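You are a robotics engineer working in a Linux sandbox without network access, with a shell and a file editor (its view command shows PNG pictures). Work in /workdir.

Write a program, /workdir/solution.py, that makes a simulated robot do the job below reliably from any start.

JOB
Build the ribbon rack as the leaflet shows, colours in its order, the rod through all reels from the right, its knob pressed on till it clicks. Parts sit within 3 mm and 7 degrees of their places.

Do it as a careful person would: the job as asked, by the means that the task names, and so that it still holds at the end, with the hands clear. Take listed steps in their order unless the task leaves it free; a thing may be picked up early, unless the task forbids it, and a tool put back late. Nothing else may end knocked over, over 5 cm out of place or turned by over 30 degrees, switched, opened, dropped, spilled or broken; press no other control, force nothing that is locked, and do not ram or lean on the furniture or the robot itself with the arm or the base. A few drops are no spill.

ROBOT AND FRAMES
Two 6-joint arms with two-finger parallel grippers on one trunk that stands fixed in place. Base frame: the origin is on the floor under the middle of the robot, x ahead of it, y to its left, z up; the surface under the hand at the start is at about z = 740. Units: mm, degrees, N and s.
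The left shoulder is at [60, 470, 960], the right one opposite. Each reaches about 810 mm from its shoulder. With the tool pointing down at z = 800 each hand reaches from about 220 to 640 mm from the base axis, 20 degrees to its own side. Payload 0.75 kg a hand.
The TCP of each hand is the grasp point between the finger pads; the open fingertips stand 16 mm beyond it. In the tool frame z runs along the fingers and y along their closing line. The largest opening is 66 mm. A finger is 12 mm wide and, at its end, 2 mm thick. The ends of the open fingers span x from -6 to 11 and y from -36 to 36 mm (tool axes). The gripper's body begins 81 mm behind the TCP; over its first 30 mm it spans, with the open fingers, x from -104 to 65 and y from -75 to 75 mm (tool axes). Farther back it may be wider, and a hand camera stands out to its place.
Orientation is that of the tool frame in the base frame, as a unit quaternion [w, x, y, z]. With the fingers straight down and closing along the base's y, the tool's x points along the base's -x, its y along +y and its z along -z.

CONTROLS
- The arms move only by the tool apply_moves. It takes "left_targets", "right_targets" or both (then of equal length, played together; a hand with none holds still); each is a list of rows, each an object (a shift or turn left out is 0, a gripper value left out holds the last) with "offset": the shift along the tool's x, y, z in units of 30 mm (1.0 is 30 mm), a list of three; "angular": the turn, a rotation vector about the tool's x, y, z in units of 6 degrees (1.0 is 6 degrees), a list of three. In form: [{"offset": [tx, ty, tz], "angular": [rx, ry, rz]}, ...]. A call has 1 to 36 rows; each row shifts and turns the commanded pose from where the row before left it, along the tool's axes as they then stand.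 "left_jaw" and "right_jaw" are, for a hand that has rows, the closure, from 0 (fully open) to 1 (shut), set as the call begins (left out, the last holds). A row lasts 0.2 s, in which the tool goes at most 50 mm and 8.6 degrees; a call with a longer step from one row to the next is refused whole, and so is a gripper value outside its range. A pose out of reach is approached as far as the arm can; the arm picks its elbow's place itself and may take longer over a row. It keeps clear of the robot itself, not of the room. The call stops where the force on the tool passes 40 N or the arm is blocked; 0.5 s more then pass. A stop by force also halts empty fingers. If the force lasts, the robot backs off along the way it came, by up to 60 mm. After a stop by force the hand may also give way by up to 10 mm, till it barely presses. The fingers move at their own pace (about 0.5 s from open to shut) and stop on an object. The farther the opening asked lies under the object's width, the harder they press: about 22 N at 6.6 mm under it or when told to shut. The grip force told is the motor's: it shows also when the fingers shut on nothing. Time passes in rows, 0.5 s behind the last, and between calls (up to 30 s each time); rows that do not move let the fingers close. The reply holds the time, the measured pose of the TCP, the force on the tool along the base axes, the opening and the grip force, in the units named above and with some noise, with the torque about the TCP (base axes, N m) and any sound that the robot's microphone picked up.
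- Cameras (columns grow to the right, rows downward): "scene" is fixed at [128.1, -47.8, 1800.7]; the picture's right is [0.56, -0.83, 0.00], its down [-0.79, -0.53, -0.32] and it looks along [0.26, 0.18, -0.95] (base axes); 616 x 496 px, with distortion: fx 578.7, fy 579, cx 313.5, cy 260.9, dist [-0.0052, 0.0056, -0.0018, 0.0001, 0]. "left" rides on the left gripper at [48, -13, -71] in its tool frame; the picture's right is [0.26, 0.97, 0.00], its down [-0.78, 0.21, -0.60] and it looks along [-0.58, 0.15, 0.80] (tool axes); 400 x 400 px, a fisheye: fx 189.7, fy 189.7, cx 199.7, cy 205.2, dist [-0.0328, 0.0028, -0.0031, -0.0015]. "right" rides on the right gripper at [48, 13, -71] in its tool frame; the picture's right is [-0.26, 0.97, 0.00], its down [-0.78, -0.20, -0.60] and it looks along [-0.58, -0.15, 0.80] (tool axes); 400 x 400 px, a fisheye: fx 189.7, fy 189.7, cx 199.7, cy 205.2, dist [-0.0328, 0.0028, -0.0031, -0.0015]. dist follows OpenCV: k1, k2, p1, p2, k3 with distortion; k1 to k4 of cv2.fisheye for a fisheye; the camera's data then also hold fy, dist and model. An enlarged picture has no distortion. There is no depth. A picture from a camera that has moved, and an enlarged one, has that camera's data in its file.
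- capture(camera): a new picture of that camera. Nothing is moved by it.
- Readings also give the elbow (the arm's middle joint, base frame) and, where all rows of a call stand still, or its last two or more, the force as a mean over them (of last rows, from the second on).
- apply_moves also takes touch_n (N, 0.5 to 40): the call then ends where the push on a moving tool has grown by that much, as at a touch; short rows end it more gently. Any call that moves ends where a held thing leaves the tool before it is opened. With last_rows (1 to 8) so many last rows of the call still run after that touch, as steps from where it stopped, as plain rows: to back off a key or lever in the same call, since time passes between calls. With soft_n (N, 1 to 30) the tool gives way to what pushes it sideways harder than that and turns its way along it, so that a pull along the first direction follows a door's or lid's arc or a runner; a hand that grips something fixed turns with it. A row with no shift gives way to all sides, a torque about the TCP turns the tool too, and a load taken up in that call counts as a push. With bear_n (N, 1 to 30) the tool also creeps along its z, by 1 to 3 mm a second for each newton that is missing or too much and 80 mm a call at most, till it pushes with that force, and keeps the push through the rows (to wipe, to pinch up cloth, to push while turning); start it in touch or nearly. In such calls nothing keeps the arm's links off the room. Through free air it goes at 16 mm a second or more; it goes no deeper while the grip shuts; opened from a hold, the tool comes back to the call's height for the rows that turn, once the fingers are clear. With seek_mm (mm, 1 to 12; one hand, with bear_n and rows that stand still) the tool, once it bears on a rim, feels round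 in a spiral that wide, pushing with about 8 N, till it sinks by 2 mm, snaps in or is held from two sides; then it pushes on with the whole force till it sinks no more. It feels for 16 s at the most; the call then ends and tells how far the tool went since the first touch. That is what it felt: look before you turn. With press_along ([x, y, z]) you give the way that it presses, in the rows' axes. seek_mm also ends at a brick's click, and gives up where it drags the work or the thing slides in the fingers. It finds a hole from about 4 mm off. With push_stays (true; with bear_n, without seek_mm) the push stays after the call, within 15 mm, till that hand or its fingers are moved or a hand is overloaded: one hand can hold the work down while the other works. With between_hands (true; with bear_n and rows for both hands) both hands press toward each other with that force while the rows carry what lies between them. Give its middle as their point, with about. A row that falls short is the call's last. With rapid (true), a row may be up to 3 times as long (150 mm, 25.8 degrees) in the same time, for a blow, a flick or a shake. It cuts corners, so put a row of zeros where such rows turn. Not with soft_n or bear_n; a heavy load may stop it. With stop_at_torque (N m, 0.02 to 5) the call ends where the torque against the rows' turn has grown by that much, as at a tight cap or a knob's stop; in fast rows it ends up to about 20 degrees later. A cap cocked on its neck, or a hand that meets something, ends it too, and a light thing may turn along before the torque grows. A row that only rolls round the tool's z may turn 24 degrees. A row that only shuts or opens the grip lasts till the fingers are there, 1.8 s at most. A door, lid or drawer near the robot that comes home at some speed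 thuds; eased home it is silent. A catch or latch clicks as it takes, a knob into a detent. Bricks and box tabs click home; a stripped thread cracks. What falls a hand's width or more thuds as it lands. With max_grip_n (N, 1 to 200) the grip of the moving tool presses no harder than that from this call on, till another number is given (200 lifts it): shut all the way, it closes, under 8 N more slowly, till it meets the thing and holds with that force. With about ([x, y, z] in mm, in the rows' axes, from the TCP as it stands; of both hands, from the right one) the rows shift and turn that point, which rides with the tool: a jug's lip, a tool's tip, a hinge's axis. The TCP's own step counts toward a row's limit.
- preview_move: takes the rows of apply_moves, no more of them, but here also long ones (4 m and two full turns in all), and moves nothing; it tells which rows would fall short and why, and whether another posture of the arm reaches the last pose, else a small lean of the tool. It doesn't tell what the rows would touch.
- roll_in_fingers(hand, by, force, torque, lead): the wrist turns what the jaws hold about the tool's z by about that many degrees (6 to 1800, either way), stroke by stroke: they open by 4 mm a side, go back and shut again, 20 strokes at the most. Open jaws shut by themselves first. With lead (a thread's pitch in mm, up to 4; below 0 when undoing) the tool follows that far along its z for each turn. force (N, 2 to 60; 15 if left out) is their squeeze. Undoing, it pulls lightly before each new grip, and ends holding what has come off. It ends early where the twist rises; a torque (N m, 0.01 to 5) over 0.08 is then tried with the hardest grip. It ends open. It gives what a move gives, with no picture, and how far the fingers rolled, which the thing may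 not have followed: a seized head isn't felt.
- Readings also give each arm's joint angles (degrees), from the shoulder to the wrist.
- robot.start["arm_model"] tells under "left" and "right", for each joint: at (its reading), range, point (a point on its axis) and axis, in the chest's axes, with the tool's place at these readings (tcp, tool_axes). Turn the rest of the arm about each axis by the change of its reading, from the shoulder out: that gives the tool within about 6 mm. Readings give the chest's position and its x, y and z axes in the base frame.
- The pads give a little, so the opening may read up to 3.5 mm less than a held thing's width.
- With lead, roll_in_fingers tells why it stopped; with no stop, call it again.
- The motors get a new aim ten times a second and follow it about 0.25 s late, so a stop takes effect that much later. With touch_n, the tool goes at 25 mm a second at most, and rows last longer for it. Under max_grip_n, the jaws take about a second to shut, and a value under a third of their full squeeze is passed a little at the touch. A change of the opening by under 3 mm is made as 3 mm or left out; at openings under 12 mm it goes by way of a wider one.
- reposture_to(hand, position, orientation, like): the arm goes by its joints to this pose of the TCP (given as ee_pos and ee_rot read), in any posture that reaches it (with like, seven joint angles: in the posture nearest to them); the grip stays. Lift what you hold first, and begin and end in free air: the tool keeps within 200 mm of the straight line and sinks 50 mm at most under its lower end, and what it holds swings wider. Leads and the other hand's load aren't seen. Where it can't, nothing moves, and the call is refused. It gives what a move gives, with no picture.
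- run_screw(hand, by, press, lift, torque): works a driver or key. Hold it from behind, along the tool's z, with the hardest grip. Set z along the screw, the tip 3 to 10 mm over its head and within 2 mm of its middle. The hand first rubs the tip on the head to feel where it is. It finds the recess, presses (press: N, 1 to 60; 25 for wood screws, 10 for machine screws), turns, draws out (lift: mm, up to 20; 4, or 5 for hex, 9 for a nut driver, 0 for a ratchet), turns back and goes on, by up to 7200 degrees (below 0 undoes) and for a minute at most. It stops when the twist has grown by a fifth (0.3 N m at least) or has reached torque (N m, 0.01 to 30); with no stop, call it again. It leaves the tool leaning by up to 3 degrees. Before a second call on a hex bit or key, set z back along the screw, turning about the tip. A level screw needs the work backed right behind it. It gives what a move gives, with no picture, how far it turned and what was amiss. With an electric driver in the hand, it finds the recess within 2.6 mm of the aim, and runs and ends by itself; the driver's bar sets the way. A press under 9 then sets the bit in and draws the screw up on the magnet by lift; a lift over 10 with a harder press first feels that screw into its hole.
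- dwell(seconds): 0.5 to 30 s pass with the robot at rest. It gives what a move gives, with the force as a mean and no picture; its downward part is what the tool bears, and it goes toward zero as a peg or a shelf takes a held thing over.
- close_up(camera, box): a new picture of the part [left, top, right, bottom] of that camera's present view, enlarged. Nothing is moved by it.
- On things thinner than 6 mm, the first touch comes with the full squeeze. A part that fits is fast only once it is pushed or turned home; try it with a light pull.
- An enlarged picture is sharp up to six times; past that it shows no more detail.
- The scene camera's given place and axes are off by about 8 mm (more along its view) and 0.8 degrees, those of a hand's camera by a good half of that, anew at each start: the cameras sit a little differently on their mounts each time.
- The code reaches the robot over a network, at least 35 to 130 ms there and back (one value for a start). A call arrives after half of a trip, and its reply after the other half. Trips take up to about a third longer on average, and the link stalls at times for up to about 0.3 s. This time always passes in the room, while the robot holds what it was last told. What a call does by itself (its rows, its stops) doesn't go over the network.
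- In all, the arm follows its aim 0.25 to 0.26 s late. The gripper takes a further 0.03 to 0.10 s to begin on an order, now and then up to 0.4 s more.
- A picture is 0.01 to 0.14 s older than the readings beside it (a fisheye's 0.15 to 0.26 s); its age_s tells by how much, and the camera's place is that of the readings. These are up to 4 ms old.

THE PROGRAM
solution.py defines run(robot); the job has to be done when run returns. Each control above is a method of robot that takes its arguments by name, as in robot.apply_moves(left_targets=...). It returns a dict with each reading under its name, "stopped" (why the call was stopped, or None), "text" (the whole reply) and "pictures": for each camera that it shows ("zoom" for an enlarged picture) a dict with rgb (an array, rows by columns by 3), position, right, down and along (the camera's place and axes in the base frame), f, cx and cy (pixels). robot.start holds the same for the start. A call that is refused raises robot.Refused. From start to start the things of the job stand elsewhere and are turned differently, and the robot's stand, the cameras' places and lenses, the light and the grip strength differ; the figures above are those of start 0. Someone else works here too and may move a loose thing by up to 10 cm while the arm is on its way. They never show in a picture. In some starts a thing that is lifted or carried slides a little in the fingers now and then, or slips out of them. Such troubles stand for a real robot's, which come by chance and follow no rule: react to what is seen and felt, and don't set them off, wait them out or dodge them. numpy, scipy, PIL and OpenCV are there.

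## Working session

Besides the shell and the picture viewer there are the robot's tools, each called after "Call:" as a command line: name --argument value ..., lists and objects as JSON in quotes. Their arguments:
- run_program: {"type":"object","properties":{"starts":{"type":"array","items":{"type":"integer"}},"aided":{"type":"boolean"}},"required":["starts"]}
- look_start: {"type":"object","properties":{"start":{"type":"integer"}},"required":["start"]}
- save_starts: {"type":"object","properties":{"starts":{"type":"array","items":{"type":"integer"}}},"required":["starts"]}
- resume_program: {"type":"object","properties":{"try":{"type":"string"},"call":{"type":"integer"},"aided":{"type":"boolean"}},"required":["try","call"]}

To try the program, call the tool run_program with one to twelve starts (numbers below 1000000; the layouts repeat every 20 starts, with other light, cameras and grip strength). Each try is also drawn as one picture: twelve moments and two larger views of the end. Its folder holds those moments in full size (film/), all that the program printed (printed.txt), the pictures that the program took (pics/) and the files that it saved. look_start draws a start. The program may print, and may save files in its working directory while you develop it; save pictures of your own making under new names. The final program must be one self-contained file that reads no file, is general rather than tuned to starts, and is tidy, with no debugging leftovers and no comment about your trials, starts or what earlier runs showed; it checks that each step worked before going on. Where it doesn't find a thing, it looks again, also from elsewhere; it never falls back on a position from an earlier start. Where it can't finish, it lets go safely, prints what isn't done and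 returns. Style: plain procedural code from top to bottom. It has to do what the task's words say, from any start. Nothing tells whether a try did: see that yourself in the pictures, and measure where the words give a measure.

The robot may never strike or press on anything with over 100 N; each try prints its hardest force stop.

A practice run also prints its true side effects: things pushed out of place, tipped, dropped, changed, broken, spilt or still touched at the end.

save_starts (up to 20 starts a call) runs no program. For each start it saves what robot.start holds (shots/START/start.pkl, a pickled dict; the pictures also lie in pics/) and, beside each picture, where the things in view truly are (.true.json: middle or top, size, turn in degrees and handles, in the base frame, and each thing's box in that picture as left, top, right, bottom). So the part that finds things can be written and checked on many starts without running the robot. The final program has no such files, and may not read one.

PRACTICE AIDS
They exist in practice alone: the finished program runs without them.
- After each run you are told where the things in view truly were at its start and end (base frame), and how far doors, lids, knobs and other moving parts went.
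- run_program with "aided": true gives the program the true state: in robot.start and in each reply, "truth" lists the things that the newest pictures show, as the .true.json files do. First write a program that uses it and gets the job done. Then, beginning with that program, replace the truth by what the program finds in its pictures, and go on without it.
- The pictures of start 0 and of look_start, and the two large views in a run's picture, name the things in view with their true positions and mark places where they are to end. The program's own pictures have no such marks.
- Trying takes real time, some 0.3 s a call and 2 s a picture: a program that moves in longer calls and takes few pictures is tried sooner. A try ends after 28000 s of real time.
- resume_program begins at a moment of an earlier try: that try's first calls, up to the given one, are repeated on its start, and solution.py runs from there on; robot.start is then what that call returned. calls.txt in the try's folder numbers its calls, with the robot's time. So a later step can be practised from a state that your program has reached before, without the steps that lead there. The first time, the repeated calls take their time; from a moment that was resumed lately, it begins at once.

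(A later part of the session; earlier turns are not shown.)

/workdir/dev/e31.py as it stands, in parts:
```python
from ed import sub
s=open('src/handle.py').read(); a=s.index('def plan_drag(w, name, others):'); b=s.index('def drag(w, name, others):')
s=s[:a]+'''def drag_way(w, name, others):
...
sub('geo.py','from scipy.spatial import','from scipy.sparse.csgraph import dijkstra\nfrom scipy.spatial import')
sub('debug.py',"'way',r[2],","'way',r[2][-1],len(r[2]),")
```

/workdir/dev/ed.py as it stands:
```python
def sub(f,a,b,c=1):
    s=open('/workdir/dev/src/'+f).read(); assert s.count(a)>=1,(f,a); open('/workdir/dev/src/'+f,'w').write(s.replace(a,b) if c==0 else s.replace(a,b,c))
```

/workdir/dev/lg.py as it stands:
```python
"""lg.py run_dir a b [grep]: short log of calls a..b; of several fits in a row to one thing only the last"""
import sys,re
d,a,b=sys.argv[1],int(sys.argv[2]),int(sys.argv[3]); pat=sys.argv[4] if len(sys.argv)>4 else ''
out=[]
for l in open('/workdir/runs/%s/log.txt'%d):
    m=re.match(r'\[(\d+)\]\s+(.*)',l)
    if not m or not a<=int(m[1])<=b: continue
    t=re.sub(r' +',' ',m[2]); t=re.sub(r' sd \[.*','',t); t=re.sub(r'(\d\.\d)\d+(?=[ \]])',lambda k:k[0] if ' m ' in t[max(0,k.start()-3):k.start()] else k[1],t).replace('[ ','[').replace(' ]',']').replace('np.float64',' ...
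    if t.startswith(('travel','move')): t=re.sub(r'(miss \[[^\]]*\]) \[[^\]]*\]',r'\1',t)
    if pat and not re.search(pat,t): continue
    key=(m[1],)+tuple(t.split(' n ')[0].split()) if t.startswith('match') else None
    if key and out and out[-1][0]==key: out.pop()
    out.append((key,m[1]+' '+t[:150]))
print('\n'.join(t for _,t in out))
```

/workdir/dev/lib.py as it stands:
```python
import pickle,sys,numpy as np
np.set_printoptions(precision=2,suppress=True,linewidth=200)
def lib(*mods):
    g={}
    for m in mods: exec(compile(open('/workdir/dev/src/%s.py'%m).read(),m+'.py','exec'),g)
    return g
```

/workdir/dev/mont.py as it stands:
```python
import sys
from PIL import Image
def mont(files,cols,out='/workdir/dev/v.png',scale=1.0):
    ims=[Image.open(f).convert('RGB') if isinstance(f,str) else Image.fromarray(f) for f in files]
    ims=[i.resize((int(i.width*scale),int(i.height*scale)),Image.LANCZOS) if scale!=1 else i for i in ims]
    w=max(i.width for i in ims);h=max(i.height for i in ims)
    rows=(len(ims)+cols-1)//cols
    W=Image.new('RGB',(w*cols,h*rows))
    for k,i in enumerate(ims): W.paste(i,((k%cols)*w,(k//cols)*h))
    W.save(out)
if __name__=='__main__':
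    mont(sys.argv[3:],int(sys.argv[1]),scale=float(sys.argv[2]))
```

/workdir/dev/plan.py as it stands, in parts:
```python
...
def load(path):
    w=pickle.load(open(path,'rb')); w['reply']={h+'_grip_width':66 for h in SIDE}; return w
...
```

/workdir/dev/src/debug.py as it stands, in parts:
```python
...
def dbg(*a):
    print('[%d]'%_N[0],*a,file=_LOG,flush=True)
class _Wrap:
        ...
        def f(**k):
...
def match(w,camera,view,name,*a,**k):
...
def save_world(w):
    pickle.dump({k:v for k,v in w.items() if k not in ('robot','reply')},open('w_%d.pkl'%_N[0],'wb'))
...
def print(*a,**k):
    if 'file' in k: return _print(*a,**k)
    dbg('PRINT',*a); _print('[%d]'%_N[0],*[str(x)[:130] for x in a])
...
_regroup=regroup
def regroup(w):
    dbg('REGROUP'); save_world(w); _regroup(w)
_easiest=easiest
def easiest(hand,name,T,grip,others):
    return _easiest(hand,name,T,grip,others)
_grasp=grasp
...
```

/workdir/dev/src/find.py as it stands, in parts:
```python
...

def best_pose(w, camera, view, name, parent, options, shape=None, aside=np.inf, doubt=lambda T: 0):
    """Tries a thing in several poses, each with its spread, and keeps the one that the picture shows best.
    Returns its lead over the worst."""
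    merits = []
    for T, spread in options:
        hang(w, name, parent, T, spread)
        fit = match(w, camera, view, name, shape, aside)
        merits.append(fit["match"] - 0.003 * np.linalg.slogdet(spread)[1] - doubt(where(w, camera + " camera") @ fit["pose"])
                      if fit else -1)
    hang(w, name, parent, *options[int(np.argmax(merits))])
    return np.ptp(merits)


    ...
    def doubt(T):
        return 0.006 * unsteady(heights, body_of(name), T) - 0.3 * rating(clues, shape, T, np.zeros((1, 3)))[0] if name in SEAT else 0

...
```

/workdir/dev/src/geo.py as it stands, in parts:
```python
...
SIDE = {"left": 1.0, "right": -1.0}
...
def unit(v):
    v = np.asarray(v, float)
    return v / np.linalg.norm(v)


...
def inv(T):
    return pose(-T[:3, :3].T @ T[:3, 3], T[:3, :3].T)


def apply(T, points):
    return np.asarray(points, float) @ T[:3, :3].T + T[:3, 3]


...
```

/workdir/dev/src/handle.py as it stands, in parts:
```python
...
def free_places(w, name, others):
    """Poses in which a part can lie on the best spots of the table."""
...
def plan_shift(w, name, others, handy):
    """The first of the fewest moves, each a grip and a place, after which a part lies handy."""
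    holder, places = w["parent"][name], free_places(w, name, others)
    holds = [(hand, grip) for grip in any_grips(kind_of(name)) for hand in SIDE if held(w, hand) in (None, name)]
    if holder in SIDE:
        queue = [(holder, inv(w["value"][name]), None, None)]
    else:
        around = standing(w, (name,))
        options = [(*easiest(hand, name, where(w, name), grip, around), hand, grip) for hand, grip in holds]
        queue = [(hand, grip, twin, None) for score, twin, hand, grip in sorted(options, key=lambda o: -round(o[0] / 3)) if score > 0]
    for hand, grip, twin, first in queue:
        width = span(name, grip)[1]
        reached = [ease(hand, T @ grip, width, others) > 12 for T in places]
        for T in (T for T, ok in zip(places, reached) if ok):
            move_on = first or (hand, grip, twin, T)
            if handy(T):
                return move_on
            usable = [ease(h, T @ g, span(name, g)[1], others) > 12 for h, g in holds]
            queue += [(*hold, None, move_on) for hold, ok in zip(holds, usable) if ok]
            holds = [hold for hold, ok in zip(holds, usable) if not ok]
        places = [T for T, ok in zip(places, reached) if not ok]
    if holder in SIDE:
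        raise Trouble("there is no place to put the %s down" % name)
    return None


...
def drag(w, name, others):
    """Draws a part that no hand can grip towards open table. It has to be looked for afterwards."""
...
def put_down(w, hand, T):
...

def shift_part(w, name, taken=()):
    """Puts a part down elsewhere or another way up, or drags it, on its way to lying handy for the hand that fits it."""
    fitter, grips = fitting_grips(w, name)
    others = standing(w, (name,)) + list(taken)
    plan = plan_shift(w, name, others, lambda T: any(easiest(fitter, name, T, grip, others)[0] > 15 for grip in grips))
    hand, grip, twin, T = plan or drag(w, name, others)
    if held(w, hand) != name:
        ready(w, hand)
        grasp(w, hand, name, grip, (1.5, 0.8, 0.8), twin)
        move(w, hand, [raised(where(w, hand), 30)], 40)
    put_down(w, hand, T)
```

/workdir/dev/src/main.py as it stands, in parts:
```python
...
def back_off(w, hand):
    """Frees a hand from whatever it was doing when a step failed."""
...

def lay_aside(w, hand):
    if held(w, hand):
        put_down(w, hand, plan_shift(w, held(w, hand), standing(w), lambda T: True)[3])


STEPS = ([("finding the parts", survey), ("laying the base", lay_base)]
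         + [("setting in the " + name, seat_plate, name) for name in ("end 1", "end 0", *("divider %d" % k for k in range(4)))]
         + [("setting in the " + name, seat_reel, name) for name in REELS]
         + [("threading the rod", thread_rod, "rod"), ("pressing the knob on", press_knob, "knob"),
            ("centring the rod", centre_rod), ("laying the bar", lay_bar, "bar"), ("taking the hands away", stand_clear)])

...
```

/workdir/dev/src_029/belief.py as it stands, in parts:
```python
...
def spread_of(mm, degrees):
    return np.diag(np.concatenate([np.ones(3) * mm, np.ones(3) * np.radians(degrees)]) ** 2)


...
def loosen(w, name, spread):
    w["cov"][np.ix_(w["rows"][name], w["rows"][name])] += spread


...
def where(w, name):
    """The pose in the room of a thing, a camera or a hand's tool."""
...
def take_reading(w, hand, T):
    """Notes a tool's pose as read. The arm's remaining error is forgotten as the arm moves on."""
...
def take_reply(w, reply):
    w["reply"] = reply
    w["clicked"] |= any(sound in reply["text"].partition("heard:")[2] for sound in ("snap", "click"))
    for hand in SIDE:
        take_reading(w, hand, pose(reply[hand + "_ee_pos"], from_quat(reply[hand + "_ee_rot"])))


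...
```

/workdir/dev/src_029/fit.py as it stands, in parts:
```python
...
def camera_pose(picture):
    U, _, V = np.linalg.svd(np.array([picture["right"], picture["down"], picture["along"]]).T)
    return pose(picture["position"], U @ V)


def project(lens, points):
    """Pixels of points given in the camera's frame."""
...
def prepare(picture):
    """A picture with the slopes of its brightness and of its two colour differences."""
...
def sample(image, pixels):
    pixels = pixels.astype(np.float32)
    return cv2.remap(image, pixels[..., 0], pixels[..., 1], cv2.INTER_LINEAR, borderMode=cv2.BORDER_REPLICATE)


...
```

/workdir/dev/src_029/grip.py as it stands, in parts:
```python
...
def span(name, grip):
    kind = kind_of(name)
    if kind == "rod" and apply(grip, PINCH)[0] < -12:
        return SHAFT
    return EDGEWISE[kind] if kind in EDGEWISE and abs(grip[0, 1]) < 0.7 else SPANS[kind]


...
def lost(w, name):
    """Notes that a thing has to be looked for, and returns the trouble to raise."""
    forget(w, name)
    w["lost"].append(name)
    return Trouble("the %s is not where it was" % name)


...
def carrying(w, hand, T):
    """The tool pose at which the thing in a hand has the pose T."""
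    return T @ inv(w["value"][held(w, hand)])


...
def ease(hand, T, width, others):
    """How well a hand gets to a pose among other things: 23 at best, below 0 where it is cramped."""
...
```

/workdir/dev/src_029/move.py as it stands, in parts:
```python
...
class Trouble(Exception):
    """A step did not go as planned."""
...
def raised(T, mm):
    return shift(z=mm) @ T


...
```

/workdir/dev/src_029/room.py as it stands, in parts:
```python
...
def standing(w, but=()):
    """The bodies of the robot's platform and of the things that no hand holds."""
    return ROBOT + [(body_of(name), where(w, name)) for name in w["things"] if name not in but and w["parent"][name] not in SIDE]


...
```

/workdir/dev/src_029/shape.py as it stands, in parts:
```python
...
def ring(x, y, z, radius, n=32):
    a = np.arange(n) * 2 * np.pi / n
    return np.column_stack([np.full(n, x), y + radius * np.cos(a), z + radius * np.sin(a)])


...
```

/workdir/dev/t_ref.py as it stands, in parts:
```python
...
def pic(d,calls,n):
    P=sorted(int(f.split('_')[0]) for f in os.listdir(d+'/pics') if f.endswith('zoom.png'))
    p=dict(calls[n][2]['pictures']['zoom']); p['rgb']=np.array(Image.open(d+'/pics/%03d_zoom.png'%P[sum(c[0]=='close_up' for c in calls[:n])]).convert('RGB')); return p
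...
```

View /workdir/dev/v.png

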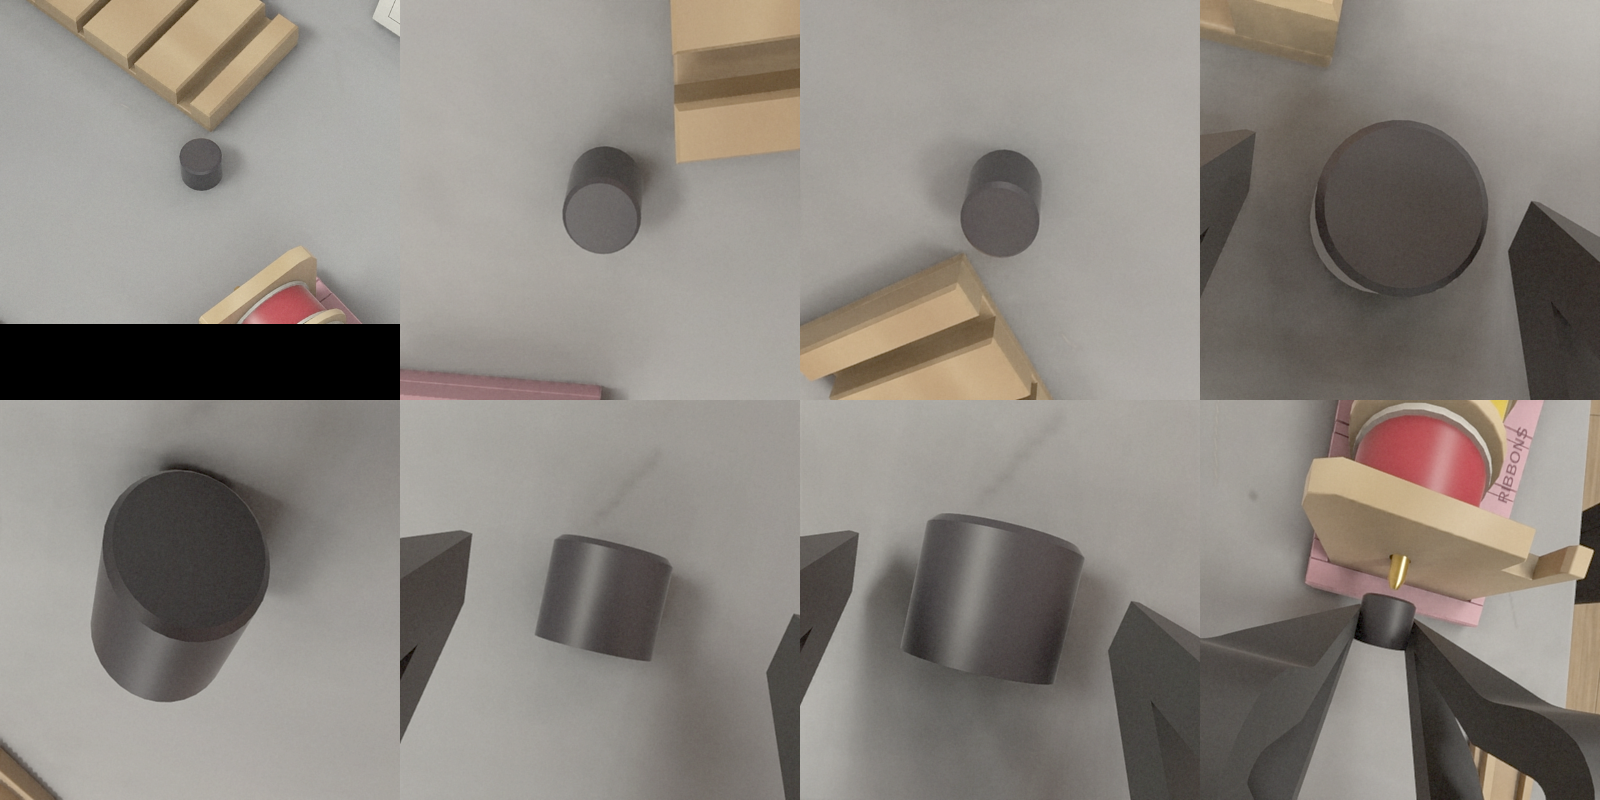

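```bash
cd /workdir/dev; sed -n 98,106p src/parts.py; sed -n 1,110p src/shape.py | grep -n "def \|\"\"\"" ; grep -h "match left knob" ../runs/030_start109/log.txt | sed -n 2,8p | cut -c1-70; grep "match scene knob" ../runs/030_start109/log.txt | head -12 | cut -c1-110;  grep "FOUND knob" ../runs/02[5-9]_*/log.txt | grep -v 'up \[-1\.  *-\?0\.  *-\?0\.\]' | cut -c9-130
```

```text
def knob_shape():
    """The hole opens along +x."""
    shape = new_shape()
    add_round(shape, -8.8, 9.5, 12)
    add_round(shape, -10, -8.8, 10.8, 12)
    for x, radius in ((-10, 10.8), (-8.8, 12), (9.5, 12)):
        add_ring(shape, x, 0, 0, radius, 40)
    add_ring(shape, 9.5, 0, 0, 4.5, 16)
    return shape
10:def new_shape():
15:def add_line(shape, corners, closed=False, step=3.0, sort=EDGE):
26:def ring(x, y, z, radius, n=32):
31:def add_ring(shape, x, y, z, radius, n=32):
35:def add_solid(shape, corners):
42:def box_corners(xs, ys, zs):
46:def level_frame(xs, ys, z):
50:def add_box(shape, xs, ys, zs, foot=False, step=3.0):
60:def add_round(shape, x0, x1, r0, r1=None):
66:def joined(parts):
67:    """One shape of several, each given with the place of its origin."""
78:def outline(shape, eye):
79:    """Edge points, directions and sorts of a shape as seen from eye (in the shape's frame)."""
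96:def hidden(points, eye, solids, grown=-0.25):
97:    """Which points are hidden from eye by the solids, each grown by so many mm."""
[313]   match left knob n 48 m 0.04 odd 8.5 chg [ 0.16 -4.36 17.46  3.
[325]   match left knob n 115 m 0.69 odd 1.1 chg [ 1.2  -0.52 -0.14 -0
[325]   match left knob n 91 m 0.60 odd 1.8 chg [-2.65 -0.47  0.22  0.
[325]   match left knob n 115 m 0.69 odd 1.1 chg [ 1.2  -0.52 -0.14 -0
[327]   match left knob n 115 m 0.60 odd 2.4 chg [-1.88  0.53 -0.15 -0
[327]   match left knob n 91 m 0.64 odd 1.7 chg [ 0.11  0.35  0.01  0.
[327]   match left knob n 91 m 0.64 odd 1.7 chg [ 0.11  0.35  0.01  0.
[25]   match scene knob n 117 m 0.60 odd 0.8 chg [ 0.02  1.08 -1.12 -0.   -0.01 -0.04] sd [ 0.48  0.22  0.14 1
[25]   match scene knob n 93 m 0.62 odd 1.0 chg [-0.07 -0.85  0.39  0.   -0.03 -0.01] sd [ 0.48  0.17  0.2  11
[25]   match scene knob n 130 m 0.27 odd 0.7 chg [ 2.08 -1.75  0.02 -0.    0.05 -7.96] sd [0.06 0.34 0.48 0.16
[25]   match scene knob n 138 m 0.25 odd 0.4 chg [-2.56 -2.74  0.02  0.   -0.   -6.31] sd [0.06 0.31 0.48 0.16
[25]   match scene knob n 118 m 0.22 odd 2.8 chg [-0.36  0.48 -0.04 -0.   -0.   17.98] sd [0.1  0.29 0.48 0.17
[25]   match scene knob n 116 m 0.24 odd 3.0 chg [ 3.92  0.47  0.01 -0.01 -0.02 20.47] sd [0.25 0.15 0.48 0.15
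[25]   match scene knob n 112 m 0.29 odd 3.9 chg [ -0.35  -0.42  -0.02   0.01  -0.02 -17.76] sd [0.27 0.09 0.4
[25]   match scene knob n 112 m 0.29 odd 3.1 chg [-0.03 -0.46 -0.03 -0.01 -0.02 17.  ] sd [0.27 0.09 0.48 0.15
[25]   match scene knob n 110 m 0.22 odd 1.2 chg [ 0.24 -0.47 -0.02  0.    0.   13.06] sd [0.24 0.16 0.48 0.15
[25]   match scene knob n 113 m 0.29 odd 0.8 chg [-1.2  -0.56  0.    0.01  0.04 -8.67] sd [0.25 0.11 0.48 0.17
[25]   match scene knob n 107 m 0.22 odd 0.4 chg [ 0.83  1.31 -0.02 -0.   -0.02  6.03] sd [0.13 0.27 0.48 0.17
[25]   match scene knob n 106 m 0.24 odd 0.1 chg [-4.19 -3.11 -0.   -0.    0.02 -3.98] sd [0.12 0.27 0.48 0.15
026_start23/log.txt:[45] FOUND knob scene [261.   98.8 750. ] yaw -13.3 up [ 1. -0. -0.]
027_start40/log.txt:[443] FOUND knob right [325.6 183.2 752. ] yaw 120.9 up [0. 0. 1.]
027_start45/log.txt:[424] FOUND knob scene [340.9 183.4 749.9] yaw 125.8 up [1. 0. 0.]
027_start49/log.txt:[619] FOUND knob scene [412.5 141.7 749.6] yaw -62.7 up [ 1. -0.  0.]
027_start71/log.txt:[25] FOUND knob scene [224.4  90.8 752. ] yaw -4.9 up [-0. -0.  1.]
028_start47/log.txt:[61] FOUND knob [ 248.  -487.2  752. ] yaw 45.7 up [-0. -0.  1.]
028_start49/log.txt:[534] FOUND knob [384.9 109.6 750.2] yaw -52.5 up [ 1. -0. -0.]
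028_start57/log.txt:[789] FOUND knob [259.1  21.8 750. ] yaw 57.4 up [ 1. -0. -0.]
029_start73/log.txt:[425] FOUND knob [403.5 208.7 755.3] yaw -174.2 up [0.01 0.   1.  ]
```

```bash
cd /workdir/dev; python3 - <<'EOF'
from t_ref import *
ims=[]
for r,ns in (('028_start49',(530,532,534)),('028_start57',(785,787,789)),('027_start45',(424,426,428)),('029_start73',(421,423,425))):
    d='/workdir/runs/'+r
    calls=[c for c in pickle.load(open(d+'/calls.pkl','rb'))['calls'] if not isinstance(c[2],str)]
    for n in ns:
        while calls[n-1][0]!='close_up': n-=1
        im=pic(d,calls,n-1)['rgb']; im=cv2.resize(im,(330,330*im.shape[0]//im.shape[1])); ims.append((255*(im/255.)**.6).astype(np.uint8))
mont(ims,6,'v.png')
EOF
```

```text
(no output)
```

View /workdir/dev/v.png

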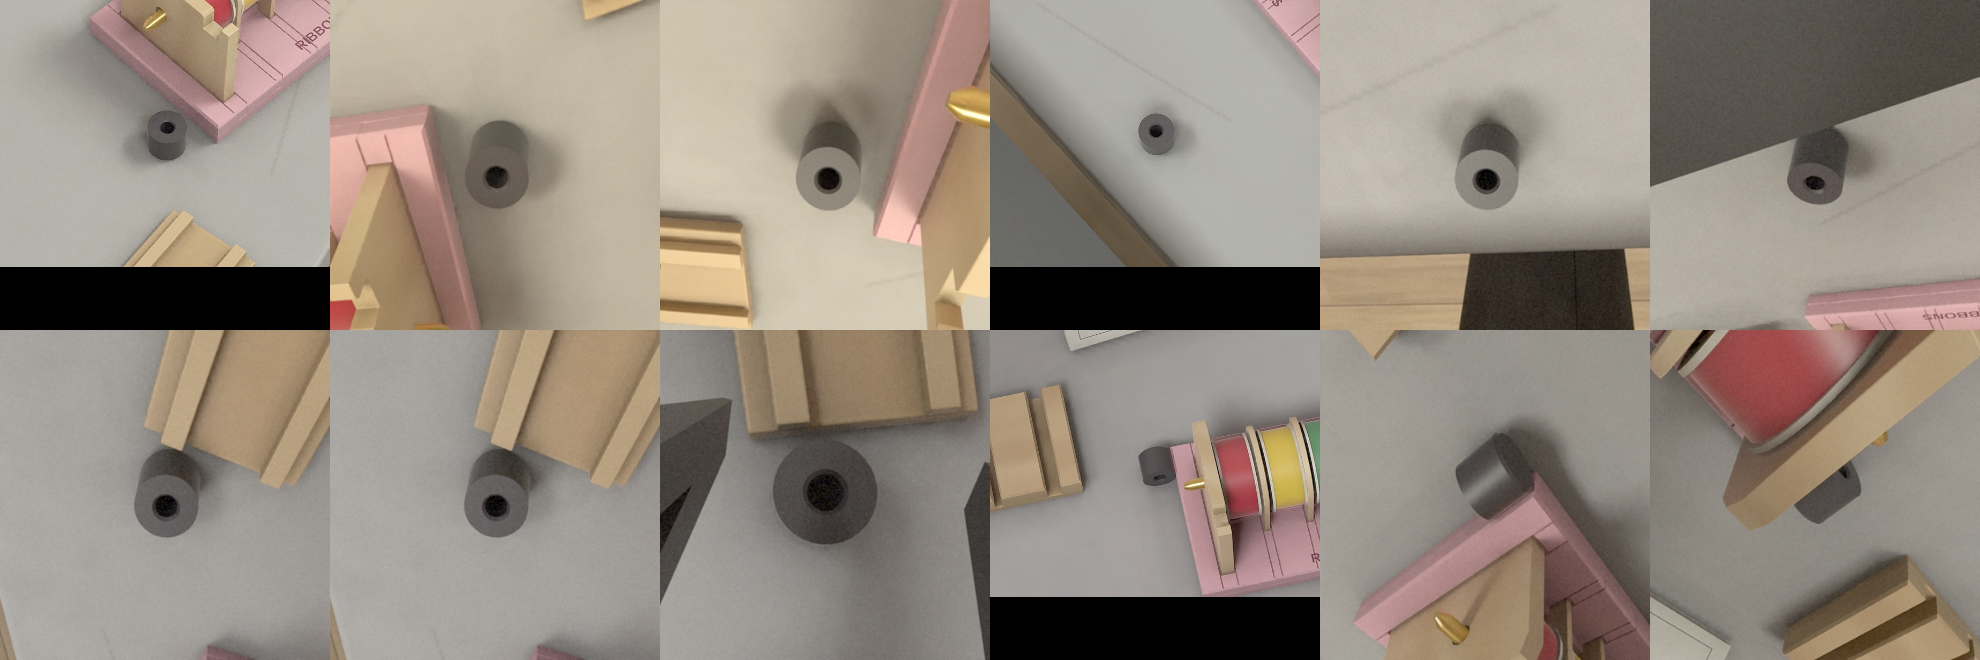

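```bash
cd /workdir/dev; python3 lg.py 030_start105 262 445 'STEP|SEAT|CENTRED|reel 4|press|settle right' | tail -48 | cut -c1-170; ls ../runs/030_start105/film; python3 - <<'EOF'
from t_ref import *
d='/workdir/runs/030_start105'
calls=[c for c in pickle.load(open(d+'/calls.pkl','rb'))['calls'] if not isinstance(c[2],str)]
ns=[n for n in range(len(calls)) if calls[n][0]=='close_up']
ims=[cv2.resize(pic(d,calls,n)['rgb'],(500,500)) for n in ns if 405<=n<=420][-3:]+[cv2.resize(pic(d,calls,n)['rgb'],(500,500)) for n in ns[-2:]]
mont(ims,5,'v.png')
EOF
```

```text
264 SEAT reel 2 [-0.4 -0.2 0.4 0. -0.1 -0.5]
264 STEP setting in the reel 3
285 SEAT reel 3 [-0.6 -0.2 -0.6 -0. -1.2 -0.7]
285 STEP setting in the reel 4
286 GRASP left reel 4 ease 23.0 z [0.0 0.3 -0.9] y [-0.9 0.2 -0.]
288 match left reel 4 n 284 m 0.75 odd 4.4 chg [-0.5 -0.1 -0.8 0.0 -0.0 -0.0]
290 match left reel 4 n 270 m 0.74 odd 4.4 chg [-0.0 0.0 -0.6 0.0 0.0 -0.0]
295 match left reel 4 n 270 m 0.79 odd 4.0 chg [-1.5 0.2 -0.0 -0. 0.0 -0.0]
295 WORK reel 4 [-1.6 0.1 87.5 8.0 -0.2 -0.1]
297 match left reel 4 n 270 m 0.80 odd 0.0 chg [-0.0 0.0 -0.0 -0. 0.0 0.0]
297 WORK reel 4 [-1.4 -0.1 69.3 8.0 0.0 0.0]
301 match left reel 4 n 251 m 0.80 odd 0.0 chg [-0.0 -0.0 -0.0 -0. 0.0 -0.0]
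301 WORK reel 4 [-0.2 -0.9 50.0 8.2 0.1 -0.1]
306 match left reel 4 n 110 m 0.67 odd 0.8 chg [0.6 -0.4 0.2 0.0 0.2 0.5]
306 SEAT reel 4 [0.5 -0.4 0.2 0. 0.2 0.5]
306 STEP threading the rod
315 settle right True 3 from [-1.8 -1.5 -0.1] [0.1 0.0 0.0] to [-0.2 0.9 -0.6] [0.0 -0. 0.1]
326 settle right True 1 from [-1.0 -5.6 1.5] [-0.1 -0.0 0.3] to [0.8 -0.8 0.6] [-0.2 -0.2 -0.5]
346 settle right True 3 from [-3.2 0. 0.] [0. 0. 0.] to [0.0 -0.5 -0.9] [0.0 -0.0 -0.1]
347 STEP pressing the knob on
350 PRINT Trouble while pressing the knob on: the knob is not where it was
364 STEP pressing the knob on
385 settle right True 5 from [-1.1 0.5 -2.4] [-0.0 -0.0 0.2] to [0.5 1.1 -0.1] [-0.2 0.2 0.1]
395 press 2 True knob [-9.5 -1.9 0.7] rod [-2.8 0.6 1.6] [-1.1, 1.46, -1.1] [-2.06, -2.09, -0.7]
396 press 4 True knob [-4.2 -1.9 2.5] rod [-3.5 0.1 1.9] [-1.57, 2.79, -0.6] [-2.42, -2.98, -1.6]
397 press 6 True knob [-3.8 1.2 2.5] rod [-3.4 1.9 2.6] [2.12, 4.24, -0.6] [-2.18, -5.06, -1.6]
398 press 8 True knob [-3.5 1.5 2.1] rod [-3.1 2.5 2.6] [1.53, 6.71, -0.3] [-2.01, -5.74, -1.0]
399 press 10 True knob [-3.1 1.3 2.2] rod [-2.8 2.1 2.2] [0.76, 8.06, -0.7] [-1.77, -6.71, -1.0]
400 press 12 True knob [-2.7 0.7 2.1] rod [-2.7 1.8 1.3] [1.03, 11.74, 0.4] [-2.05, -10.07, -1.2]
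401 press 14 True knob [-2.5 0.9 1.9] rod [-2.6 1.5 1.0] [2.4, 11.89, 0.4] [-2.99, -10.92, -1.9]
402 press 16 True knob [-2.6 1.3 1.1] rod [-2.9 1.2 1.2] [2.24, 14.96, 0.6] [-3.36, -12.7, -1.6]
403 press 18 True knob [-1.5 1.3 1.0] rod [-2.7 0.8 1.3] [4.58, 15.09, -0.1] [-5.03, -15.61, -1.5]
406 STEP centring the rod
408 match left reel 4 n 112 m 0.71 odd 11.5 chg [-1.2 1.9 1.4 0.0 -1.3 0.0]
411 settle right True 3 from [-1.1 0. 0.] [0. 0. 0.] to [-0.2 0.7 -0.4] [0.0 0.0 0.3]
412 match left reel 4 n 47 m 0.68 odd 9.1 chg [-1.5 1.7 0.8 0.0 -1.9 0.3]
415 settle right True 3 from [1.0 -0. 0.] [0. 0. 0.] to [0.2 0.3 0.4] [0.0 -0.0 -0.3]
416 match left reel 4 n 55 m 0.70 odd 5.8 chg [-1.1 1.3 0.8 0.0 -1.4 -0.0]
419 match left reel 4 n 52 m 0.63 odd 1.4 chg [-1.8 0.1 -0.2 -0. -0.2 0.8]
419 CENTRED {'end 0': 0.4, 'end 1': 0.3, 'divider 0': 0.0, 'divider 1': 0.0, 'divider 2': 0.3, 'divider 3': 0.1, 'reel 0': 0.2, 'reel 1': -0.1, 'reel 2': 
419 STEP laying the bar
425 settle right True 0 from [-1.1 0.9 -1.1] [-0.1 0.1 0.2] to [-1.1 0.9 -1.1] [-0.1 0.1 0.2]
434 settle right True 0 from [-0.6 -0.5 1.7] [-0.5 -0.0 -0.2] to [-0.6 -0.5 1.7] [-0.5 -0.0 -0.2]
438 settle right True 1 from [-1.6 -0.4 0.3] [0.0 0.0 0.2] to [-0.1 -1.0 0.2] [-0.0 -0.1 0.3]
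441 SEAT bar [-0.4 0.9 0.3 -0.1 -2.0 179.7]
441 STEP taking the hands away
00_0s.png
01_45s.png
02_73s.png
03_120s.png
04_157s.png
05_205s.png
06_270s.png
07_338s.png
08_420s.png
09_529s.png
10_662s.png
11_816s.png
```

View /workdir/dev/v.png

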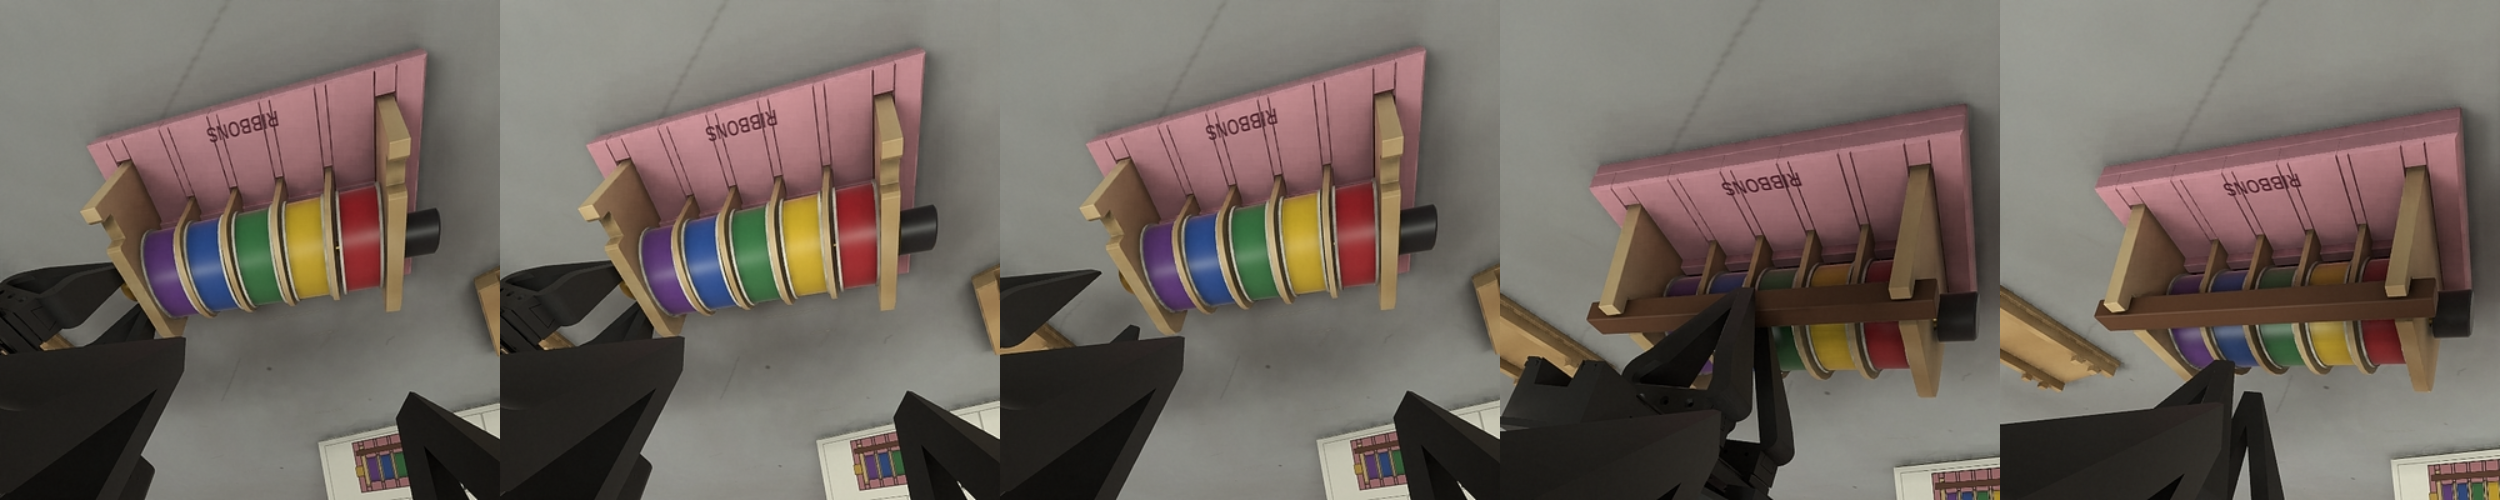

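```bash
cd /workdir/dev; cat > judge.py <<'EOF'
"""stdin: start  base x y  end0 x y  end1 x y | red yellow green blue purple | bar knob [rod] (x y each)"""
import sys,numpy as np
goal=dict(red=(-62,10),yel=(-31,10),grn=(0,10),blu=(31,10),pur=(62,10),bar=(0,-32),knob=(-95.2,10),rod=(1.5,10))
for l in sys.stdin:
    v=l.replace('|',' ').split()
    if not v: continue
    p=np.array(v[1:],float).reshape(-1,2); b=p[0]; ex=p[2]-p[1]; ex/=np.linalg.norm(ex); R=np.array([ex,[-ex[1],ex[0]]])
    off={n:R@(q-b)-goal[n] for n,q in zip(goal,p[3:])}
    print(v[0],'max %.1f'%max(np.linalg.norm(o) for o in off.values()),' '.join('%s %.1f,%.1f'%(n,*o) for n,o in off.items()))
EOF
python3 judge.py <<'EOF'
100 428 52 444 130 413 -26 451 110 446 81 439 51 433 21 427 -10 397 58 458 143
101 333 -24 349 54 318 -101 354 34 348 4 342 -27 336 -56 331 -85 302 -17 361 67 342 -29
102 386 -7 401 71 370 -85 407 51 401 23 395 -7 389 -37 383 -68 354 -1 414 85 395 -10
103 445 33 457 112 434 -45 465 92 460 62 456 32 451 1 447 -28 414 38 470 125 455 29
104 442 33 457 111 429 -45 464 90 458 61 453 31 448 1 442 -29 411 39 470 124 453 29
105 422 -5 443 72 402 -80 448 52 440 23 432 -7 424 -37 417 -65 392 3 457 86 432 -7
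106 367 -25 385 52 350 -102 391 31 385 4 378 -26 371 -56 364 -86 336 -18 399 66 377 -28
107 317 -44 329 35 307 -122 337 14 332 -15 328 -44 324 -75 319 -105 286 -39 342 50 328 -46
108 455 25 466 104 445 -54 473 84 469 54 465 24 462 -6 458 -37 424 30 477 118 465 22
110 446 30 462 108 429 -48 468 88 462 58 455 28 449 -2 443 -32 415 37 475 120 455 25
111 344 -102 378 -30 311 -174 379 -52 367 -79 354 -106 342 -134 329 -162 315 -89 394 -19 354 -108
EOF
python3 lg.py 030_start110 420 461 'STEP|SEAT|WORK|PRINT|GRASP' | cut -c1-120; python3 lg.py 030_start111 445 465 | cut -c1-120 | head -20
```

```text
100 max 2.2 red 0.6,1.3 yel -1.0,2.0 grn -1.2,1.0 blu -1.6,0.9 pur -1.0,1.1 bar 0.2,0.4 knob 0.1,1.7
101 max 1.8 red 1.0,-0.8 yel 0.6,-0.8 grn 1.2,-0.6 blu -0.2,-0.8 pur -1.8,0.0 bar -0.8,0.2 knob 0.5,-0.4 rod 1.6,-0.2
102 max 2.5 red 1.0,-0.7 yel -1.3,-1.1 grn -1.8,-1.2 blu -2.2,-1.2 pur -1.6,-1.1 bar 0.4,-0.6 knob -0.5,-0.5 rod -0.3,-0.6
103 max 2.1 red 0.7,1.2 yel 0.1,0.6 grn -0.6,1.0 blu -0.2,0.6 pur -1.9,0.8 bar -0.5,0.6 knob 0.5,1.4 rod 1.0,0.5
104 max 2.6 red 2.0,1.6 yel 0.6,0.8 grn 0.0,1.2 blu -0.6,1.6 pur -1.0,1.0 bar -0.4,0.4 knob 0.7,1.5 rod 0.5,1.5
105 max 2.9 red 0.2,0.3 yel -0.7,0.1 grn -0.7,0.2 blu -0.6,0.3 pur -2.8,0.8 bar 0.1,1.0 knob -1.8,0.1 rod -2.2,0.2
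106 max 2.3 red 2.1,1.0 yel -1.3,1.1 grn -1.5,0.9 blu -1.7,0.8 pur -1.9,0.6 bar 0.0,0.2 knob -0.6,1.0 rod -0.8,0.4
107 max 2.5 red 1.8,1.8 yel 0.2,0.8 grn -1.5,0.9 blu -1.3,1.2 pur -1.9,0.4 bar -0.6,0.6 knob -1.4,1.7 rod -1.0,1.2
108 max 1.6 red 1.1,0.1 yel 0.4,0.1 grn -0.3,0.0 blu -1.2,1.0 pur -0.9,1.1 bar -0.9,0.6 knob 0.1,-0.4 rod 0.2,0.3
110 max 1.5 red 0.7,-0.5 yel 0.3,-0.1 grn 0.1,-0.8 blu -0.3,-0.4 pur -0.7,-0.1 bar -0.4,0.2 knob 1.1,-0.3 rod 1.5,-0.2
111 max 2.1 red 1.9,0.6 yel 0.4,1.2 grn -0.6,0.8 blu -1.1,1.7 pur -1.3,1.7 bar 0.4,0.2 knob -1.1,0.3 rod -0.3,1.6
421 WORK bar [1.1 2.1 18.1 3.6 -0.1 -179.9]
422 WORK bar [1.0 2.4 17.9 0.1 -0.1 -179.9]
425 WORK bar [2.8 0.2 0.3 -2.4 -0.1 179.9]
426 WORK bar [2.8 0.4 0.1 -0.2 0.2 -179.8]
431 SEAT bar [1.6 0.9 -0.5 -0.2 -2.2 179.9]
431 PRINT Trouble while laying the bar: the bar does not lie in its place
433 STEP laying the bar
435 GRASP right bar ease 23.0 z [0.0 0.2 -0.9] y [-0.9 0.2 -0.0]
444 WORK bar [2.4 -1.8 34.8 -1.7 -2.9 179.6]
445 WORK bar [2.0 -1.1 34.6 0.6 -2.9 179.6]
447 WORK bar [0.4 -1.5 19.8 2.2 0.6 -179.7]
448 WORK bar [0.4 -1.3 19.4 -0.2 0.7 -179.7]
453 WORK bar [1.2 0.3 2.9 -1.3 0.4 179.8]
454 WORK bar [1.5 0.3 2.0 0.0 0.2 -180.0]
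459 SEAT bar [-0.7 0.8 -0.5 -0.1 -1.7 179.9]
459 STEP taking the hands away
461 PRINT The rack is built.
445 travel left at [343. -59.7 924.9] miss [-1.2 0.6 -0.4] room 45 w 65.8 14.1s
446 match left base n 253 m 0.62 odd 0.0 chg [0.1 -0.3 -0.1 -0.0 0. 0.0]
446 match left end 0 n 230 m 0.55 odd 3.6 chg [-0.2 0.2 0.5 -0.1 1.6 0.2]
446 match left knob n 54 m 0.43 odd 2.7 chg [-1.8 0.2 -0.0 -0.0 -0.1 -0.0]
446 match left end 1 n 224 m 0.62 odd 2.6 chg [0.3 0.3 -0. -0.0 -4.3 -0.2]
446 match left reel 0 n 168 m 0.52 odd 9.7 chg [-1.1 0.9 1.0 0. -1.4 -1.8]
446 match left reel 1 n 149 m 0.56 odd 5.4 chg [-3.3 1.0 0.0 -0.0 -0.9 0.8]
446 match left reel 2 n 113 m 0.66 odd 4.5 chg [-1.3 0.9 0.2 0. -2.0 0.4]
446 match left reel 3 n 111 m 0.62 odd 6.3 chg [-2.5 1.2 0.4 -0.0 1.2 1.3]
446 match left reel 4 n 48 m 0.55 odd 4.7 chg [-1.8 1.2 0.1 -0. -1.2 1.0]
450 settle right True 4 from [-1.0 0. 0.] [0. 0. 0.] to [-0.3 -0.2 -0.5] [-0.1 0.0 0.0]
451 match left base n 276 m 0.60 odd 0.4 chg [0.0 -1.1 -0.0 0.0 0.0 0.0]
451 match left end 0 n 230 m 0.55 odd 2.0 chg [-0.1 0.2 0.2 -0.0 -0.5 0.2]
451 match left knob n 76 m 0.36 odd 11.1 chg [-8.7 0.1 0.2 0.0 0.0 0.0]
451 match left end 1 n 230 m 0.63 odd 2.9 chg [0.3 0.3 0.1 -0.1 -0.9 -0.0]
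451 match left reel 0 n 187 m 0.50 odd 6.6 chg [-1.4 1. 0.5 -0.0 0.4 -0.9]
451 match left reel 1 n 135 m 0.55 odd 4.6 chg [-3.2 0.8 0.2 -0. -1.1 0.4]
451 match left reel 2 n 113 m 0.65 odd 5.8 chg [-1.6 1.1 0.3 0.0 -2.2 0.1]
451 match left reel 3 n 110 m 0.58 odd 8.2 chg [-2.9 1.5 0.2 -0.0 1.5 0.8]
451 match left reel 4 n 42 m 0.57 odd 5.2 chg [-1.9 1.2 0.3 -0.0 -0.9 1.2]
```

```bash
cd /workdir/dev; cat > e32.py <<'EOF'
from ed import sub
sub('find.py','''def best_pose(w, camera''','''def wrong_face(view, T):
    """Whether the face that a knob at T (camera frame) shows lacks its hole, or has one where it should be closed."""
    facing = unit(inv(T)[:3, 3])[0]
    middle, rim = (sample(view["light"], project(view, apply(T, ring(9.5 * np.sign(facing), 0, 0, r, 12)))[None]) for r in (2, 7.5))
    return abs(facing) > 0.3 and rim.max() < np.median(view["light"]) - 0.1 and (np.median(rim - middle) > 0.15) != (facing > 0)


def best_pose(w, camera''')
sub('find.py','''        merits.append(fit["match"] - 0.003 * np.linalg.slogdet(spread)[1] - doubt(where(w, camera + " camera") @ fit["pose"])
                      if fit else -1)
''','''        merits.append(fit["match"] - 0.003 * np.linalg.slogdet(spread)[1] - doubt(where(w, camera + " camera") @ fit["pose"])
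                      - 0.25 * (name == "knob" and wrong_face(view, fit["pose"])) if fit else -1)
''')
sub('handle.py','''    if holder in SIDE:
        raise Trouble("there is no place to put the %s down" % name)
    return None
''','''    return None
''')
sub('handle.py','''def shift_part(w, name, taken=()):''','''def lay_aside(w, hand):
    """Puts what a hand holds on the best spot that it gets to, and lets it go as low as it can."""
    name, others = held(w, hand), standing(w)
    if name:
        width, places = span(name, inv(w["value"][name]))[1], free_places(w, name, others)
        places = [raised(T, mm) for mm in (0, 4, 8, 16) for T in places]
        put_down(w, hand, max(places, key=lambda T: min(12, ease(hand, carrying(w, hand, T), width, others))))


def shift_part(w, name, taken=()):''')
sub('handle.py','''    hand, grip, twin, T = plan or drag(w, name, others)
''','''    if not plan and w["parent"][name] in SIDE:
        lay_aside(w, w["parent"][name])
        raise lost(w, name)
    hand, grip, twin, T = plan or drag(w, name, others)
''')
sub('main.py','''def lay_aside(w, hand):
    if held(w, hand):
        put_down(w, hand, plan_shift(w, held(w, hand), standing(w), lambda T: True)[3])


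''','')
sub('main.py','''def regroup(w):
    """Backs both hands off and finds what is lost. A base that is still empty may be put right again."""
    for hand in SIDE:
        back_off(w, hand)
''','''def regroup(w, afresh):
    """Backs both hands off and finds what is lost. To begin afresh, what they hold is put down and looked at anew.
    A base that is still empty may be put right again."""
    for hand in SIDE:
        back_off(w, hand)
    for hand, name in ((hand, held(w, hand)) for hand in SIDE):
        if name and afresh:
            lay_aside(w, hand)
            lost(w, name)
''')
sub('main.py','regroup(w)\n            step','regroup(w, afresh=attempt % 4 == 3)\n            step')
sub('debug.py','''def regroup(w):
    dbg('REGROUP'); save_world(w); _regroup(w)''','''def regroup(w,afresh):
    dbg('REGROUP',afresh); save_world(w); _regroup(w,afresh)''')
EOF
python3 e32.py; cat > t_face.py <<'EOF'
from t_ref import *
import glob
g=lib(*'geo shape parts fit belief room move grip find handle site steps'.split()); globals().update(g)
for d in sorted(sum((glob.glob('/workdir/runs/%s*'%r) for r in sys.argv[1:]),[])):
    log=open(d+'/log.txt').read()
    ws=sorted(int(f[2:-4]) for f in os.listdir(d) if f.startswith('w_'))
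    calls=[c for c in pickle.load(open(d+'/calls.pkl','rb'))['calls'] if not isinstance(c[2],str)]
    for m in re.finditer(r'\[(\d+)\] FOUND knob',log):
        n=int(m[1]); w=pickle.load(open(d+'/w_%d.pkl'%min(k for k in ws if k>=n),'rb')); out=''
        seen=dict((int(a),b) for a,b in re.findall(r'\[(\d+)\]\s+match (\w+) knob',log) if n-(5 if n>40 else 1)<=int(a)<=n)
        for k,cam in seen.items():
            u=pickle.loads(pickle.dumps(w)); take_reply(u,next(c[2] for c in calls[k-1::-1] if c[0] not in('close_up','capture')))
            P=pic(d,calls,k-1)
            if cam in SIDE: take_reading(u,cam,camera_pose(P)@inv(u['mount'][cam]))
            view=prepare(P); loosen(u,'knob',spread_of(1.5,1)); f=match(u,cam,view,'knob'); T=f['pose']
            facing = unit(inv(T)[:3, 3])[0]
            middle, rim = (sample(view["light"], project(view, apply(T, ring(9.5 * np.sign(facing), 0, 0, r, 12)))[None]) for r in (2, 7.5))
            out+=' | %s f%.1f d%.2f r%.2f %s'%(cam[0],facing,np.median(rim-middle),np.median(view['light'])-rim.max(),'WRONG' if wrong_face(view,T) else '')
        print(d[-8:],n,out,flush=True)
EOF
python3 t_face.py 030 028_start49 028_start57 028_start47 029_start73 029_start42 029_start65
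```

```text
Traceback (most recent call last):
  File "/workdir/dev/t_face.py", line 15, in <module>
    view=prepare(P); loosen(u,'knob',spread_of(1.5,1)); f=match(u,cam,view,'knob'); T=f['pose']
                                                                                      ~^^^^^^^^
TypeError: 'NoneType' object is not subscriptable
```

```bash
cd /workdir/dev; ls ../runs/030_start100/pics | head -5;  ls ../runs/030_start100/pics | wc -l; ls ../runs/030_start100/w_* | head -30 | tr '\n' ' '; sed -i "s/f=match(u,cam,view,'knob'); T=f\['pose'\]/f=match(u,cam,view,'knob')\n            if not f: out+=' none'; continue\n            T=f['pose']/" t_face.py; python3 t_face.py 030 028_start49 028_start57 028_start47 029_start73 029_start42 029_start65
```

```text
000_left.json
000_left.png
000_right.json
000_right.png
000_scene.json
310
../runs/030_start100/w_0.pkl ../runs/030_start100/w_117.pkl ../runs/030_start100/w_135.pkl ../runs/030_start100/w_151.pkl ../runs/030_start100/w_171.pkl ../runs/030_start100/w_194.pkl ../runs/030_start100/w_2.pkl ../runs/030_start100/w_222.pkl ../runs/030_start100/w_260.pkl ../runs/030_start100/w_287.pkl ../runs/030_start100/w_30.pkl ../runs/030_start100/w_310.pkl ../runs/030_start100/w_350.pkl ../runs/030_start100/w_378.pkl ../runs/030_start100/w_392.pkl ../runs/030_start100/w_419.pkl ../runs/030_start100/w_61.pkl ../runs/030_start100/w_80.pkl ../runs/030_start100/w_99.pkl _start47 61  none none | s f-0.0 d0.02 r0.36  | s f0.0 d0.02 r-0.39 
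_start47 450  | r f-0.9 d0.01 r0.50  | r f-0.9 d0.01 r0.51  | r f-0.9 d0.01 r0.36  | r f-0.9 d0.00 r0.55 
_start49 26  | s f-0.8 d0.01 r0.63  | s f-0.8 d0.00 r0.64 
_start49 534  | s f0.8 d0.66 r0.70  | s f0.8 d0.63 r0.69  | l f0.9 d0.69 r0.68  | l f0.9 d1.13 r0.35 
_start57 26  | s f-1.0 d-0.00 r0.63  | s f-1.0 d-0.00 r0.63 
_start57 789  | s f1.0 d0.75 r0.65  | l f0.9 d1.15 r0.31  | l f0.7 d0.77 r0.60 
_start42 26  | s f-0.9 d-0.01 r0.50  | s f-0.9 d-0.02 r0.52 
_start42 386  | s f-0.9 d0.01 r0.63  | s f-0.9 d0.02 r0.61  | l f-0.9 d0.00 r0.61  | l f-0.9 d-0.00 r0.38 
_start65 26  | s f-1.0 d0.00 r0.61  | s f-1.0 d-0.01 r0.61 
_start65 365  | s f-1.0 d-0.00 r0.60  | s f-1.0 d0.00 r0.60  | l f-0.9 d-0.00 r0.65  | l f-0.9 d-0.00 r0.50 
_start73 26  | s f-0.9 d0.01 r0.50  | s f-0.9 d0.01 r0.47 
_start73 425  | s f0.4 d0.26 r0.77  | s f0.4 d0.26 r0.77  | l f-0.3 d0.02 r0.92  | l f0.4 d0.03 r-0.13 
start100 26  | s f-0.8 d0.00 r0.59  | s f-0.8 d-0.00 r0.59 
start101 26  | s f-0.9 d0.01 r0.64  | s f-0.9 d-0.01 r0.65 
start102 26  | s f-1.0 d0.02 r0.58  | s f-1.0 d-0.00 r0.56 
start103 26  | s f-1.0 d-0.00 r0.60  | s f-1.0 d-0.00 r0.59 
start104 26  | s f-0.6 d-0.00 r0.66  | s f-0.6 d-0.00 r0.65 
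start105 26  | s f-1.0 d-0.00 r0.62  | s f-1.0 d-0.00 r0.61 
start105 364  | s f-1.0 d0.00 r0.60  | s f-1.0 d0.00 r0.60  | l f-0.9 d-0.00 r0.36  | l f-0.9 d-0.01 r0.57 
start106 26  | s f-1.0 d0.01 r0.60  | s f-1.0 d0.02 r0.60 
start107 26  | s f-1.0 d-0.00 r0.62  | s f-1.0 d0.01 r0.61 
start108 26  | s f-1.0 d-0.00 r0.35  | s f-1.0 d0.00 r0.37 
start109 26  | s f0.9 d0.00 r0.65 WRONG | s f0.9 d-0.01 r0.65 WRONG
start109 327  | s f0.9 d0.00 r0.64 WRONG | s f0.9 d0.00 r0.66 WRONG | l f0.9 d-0.01 r0.45 WRONG | l f0.9 d-0.00 r0.63 WRONG
start110 26  | s f-1.0 d-0.00 r0.63  | s f-1.0 d0.00 r0.63 
start111 26  | s f-1.0 d-0.00 r0.23  | s f-1.0 d-0.01 r0.38 
```

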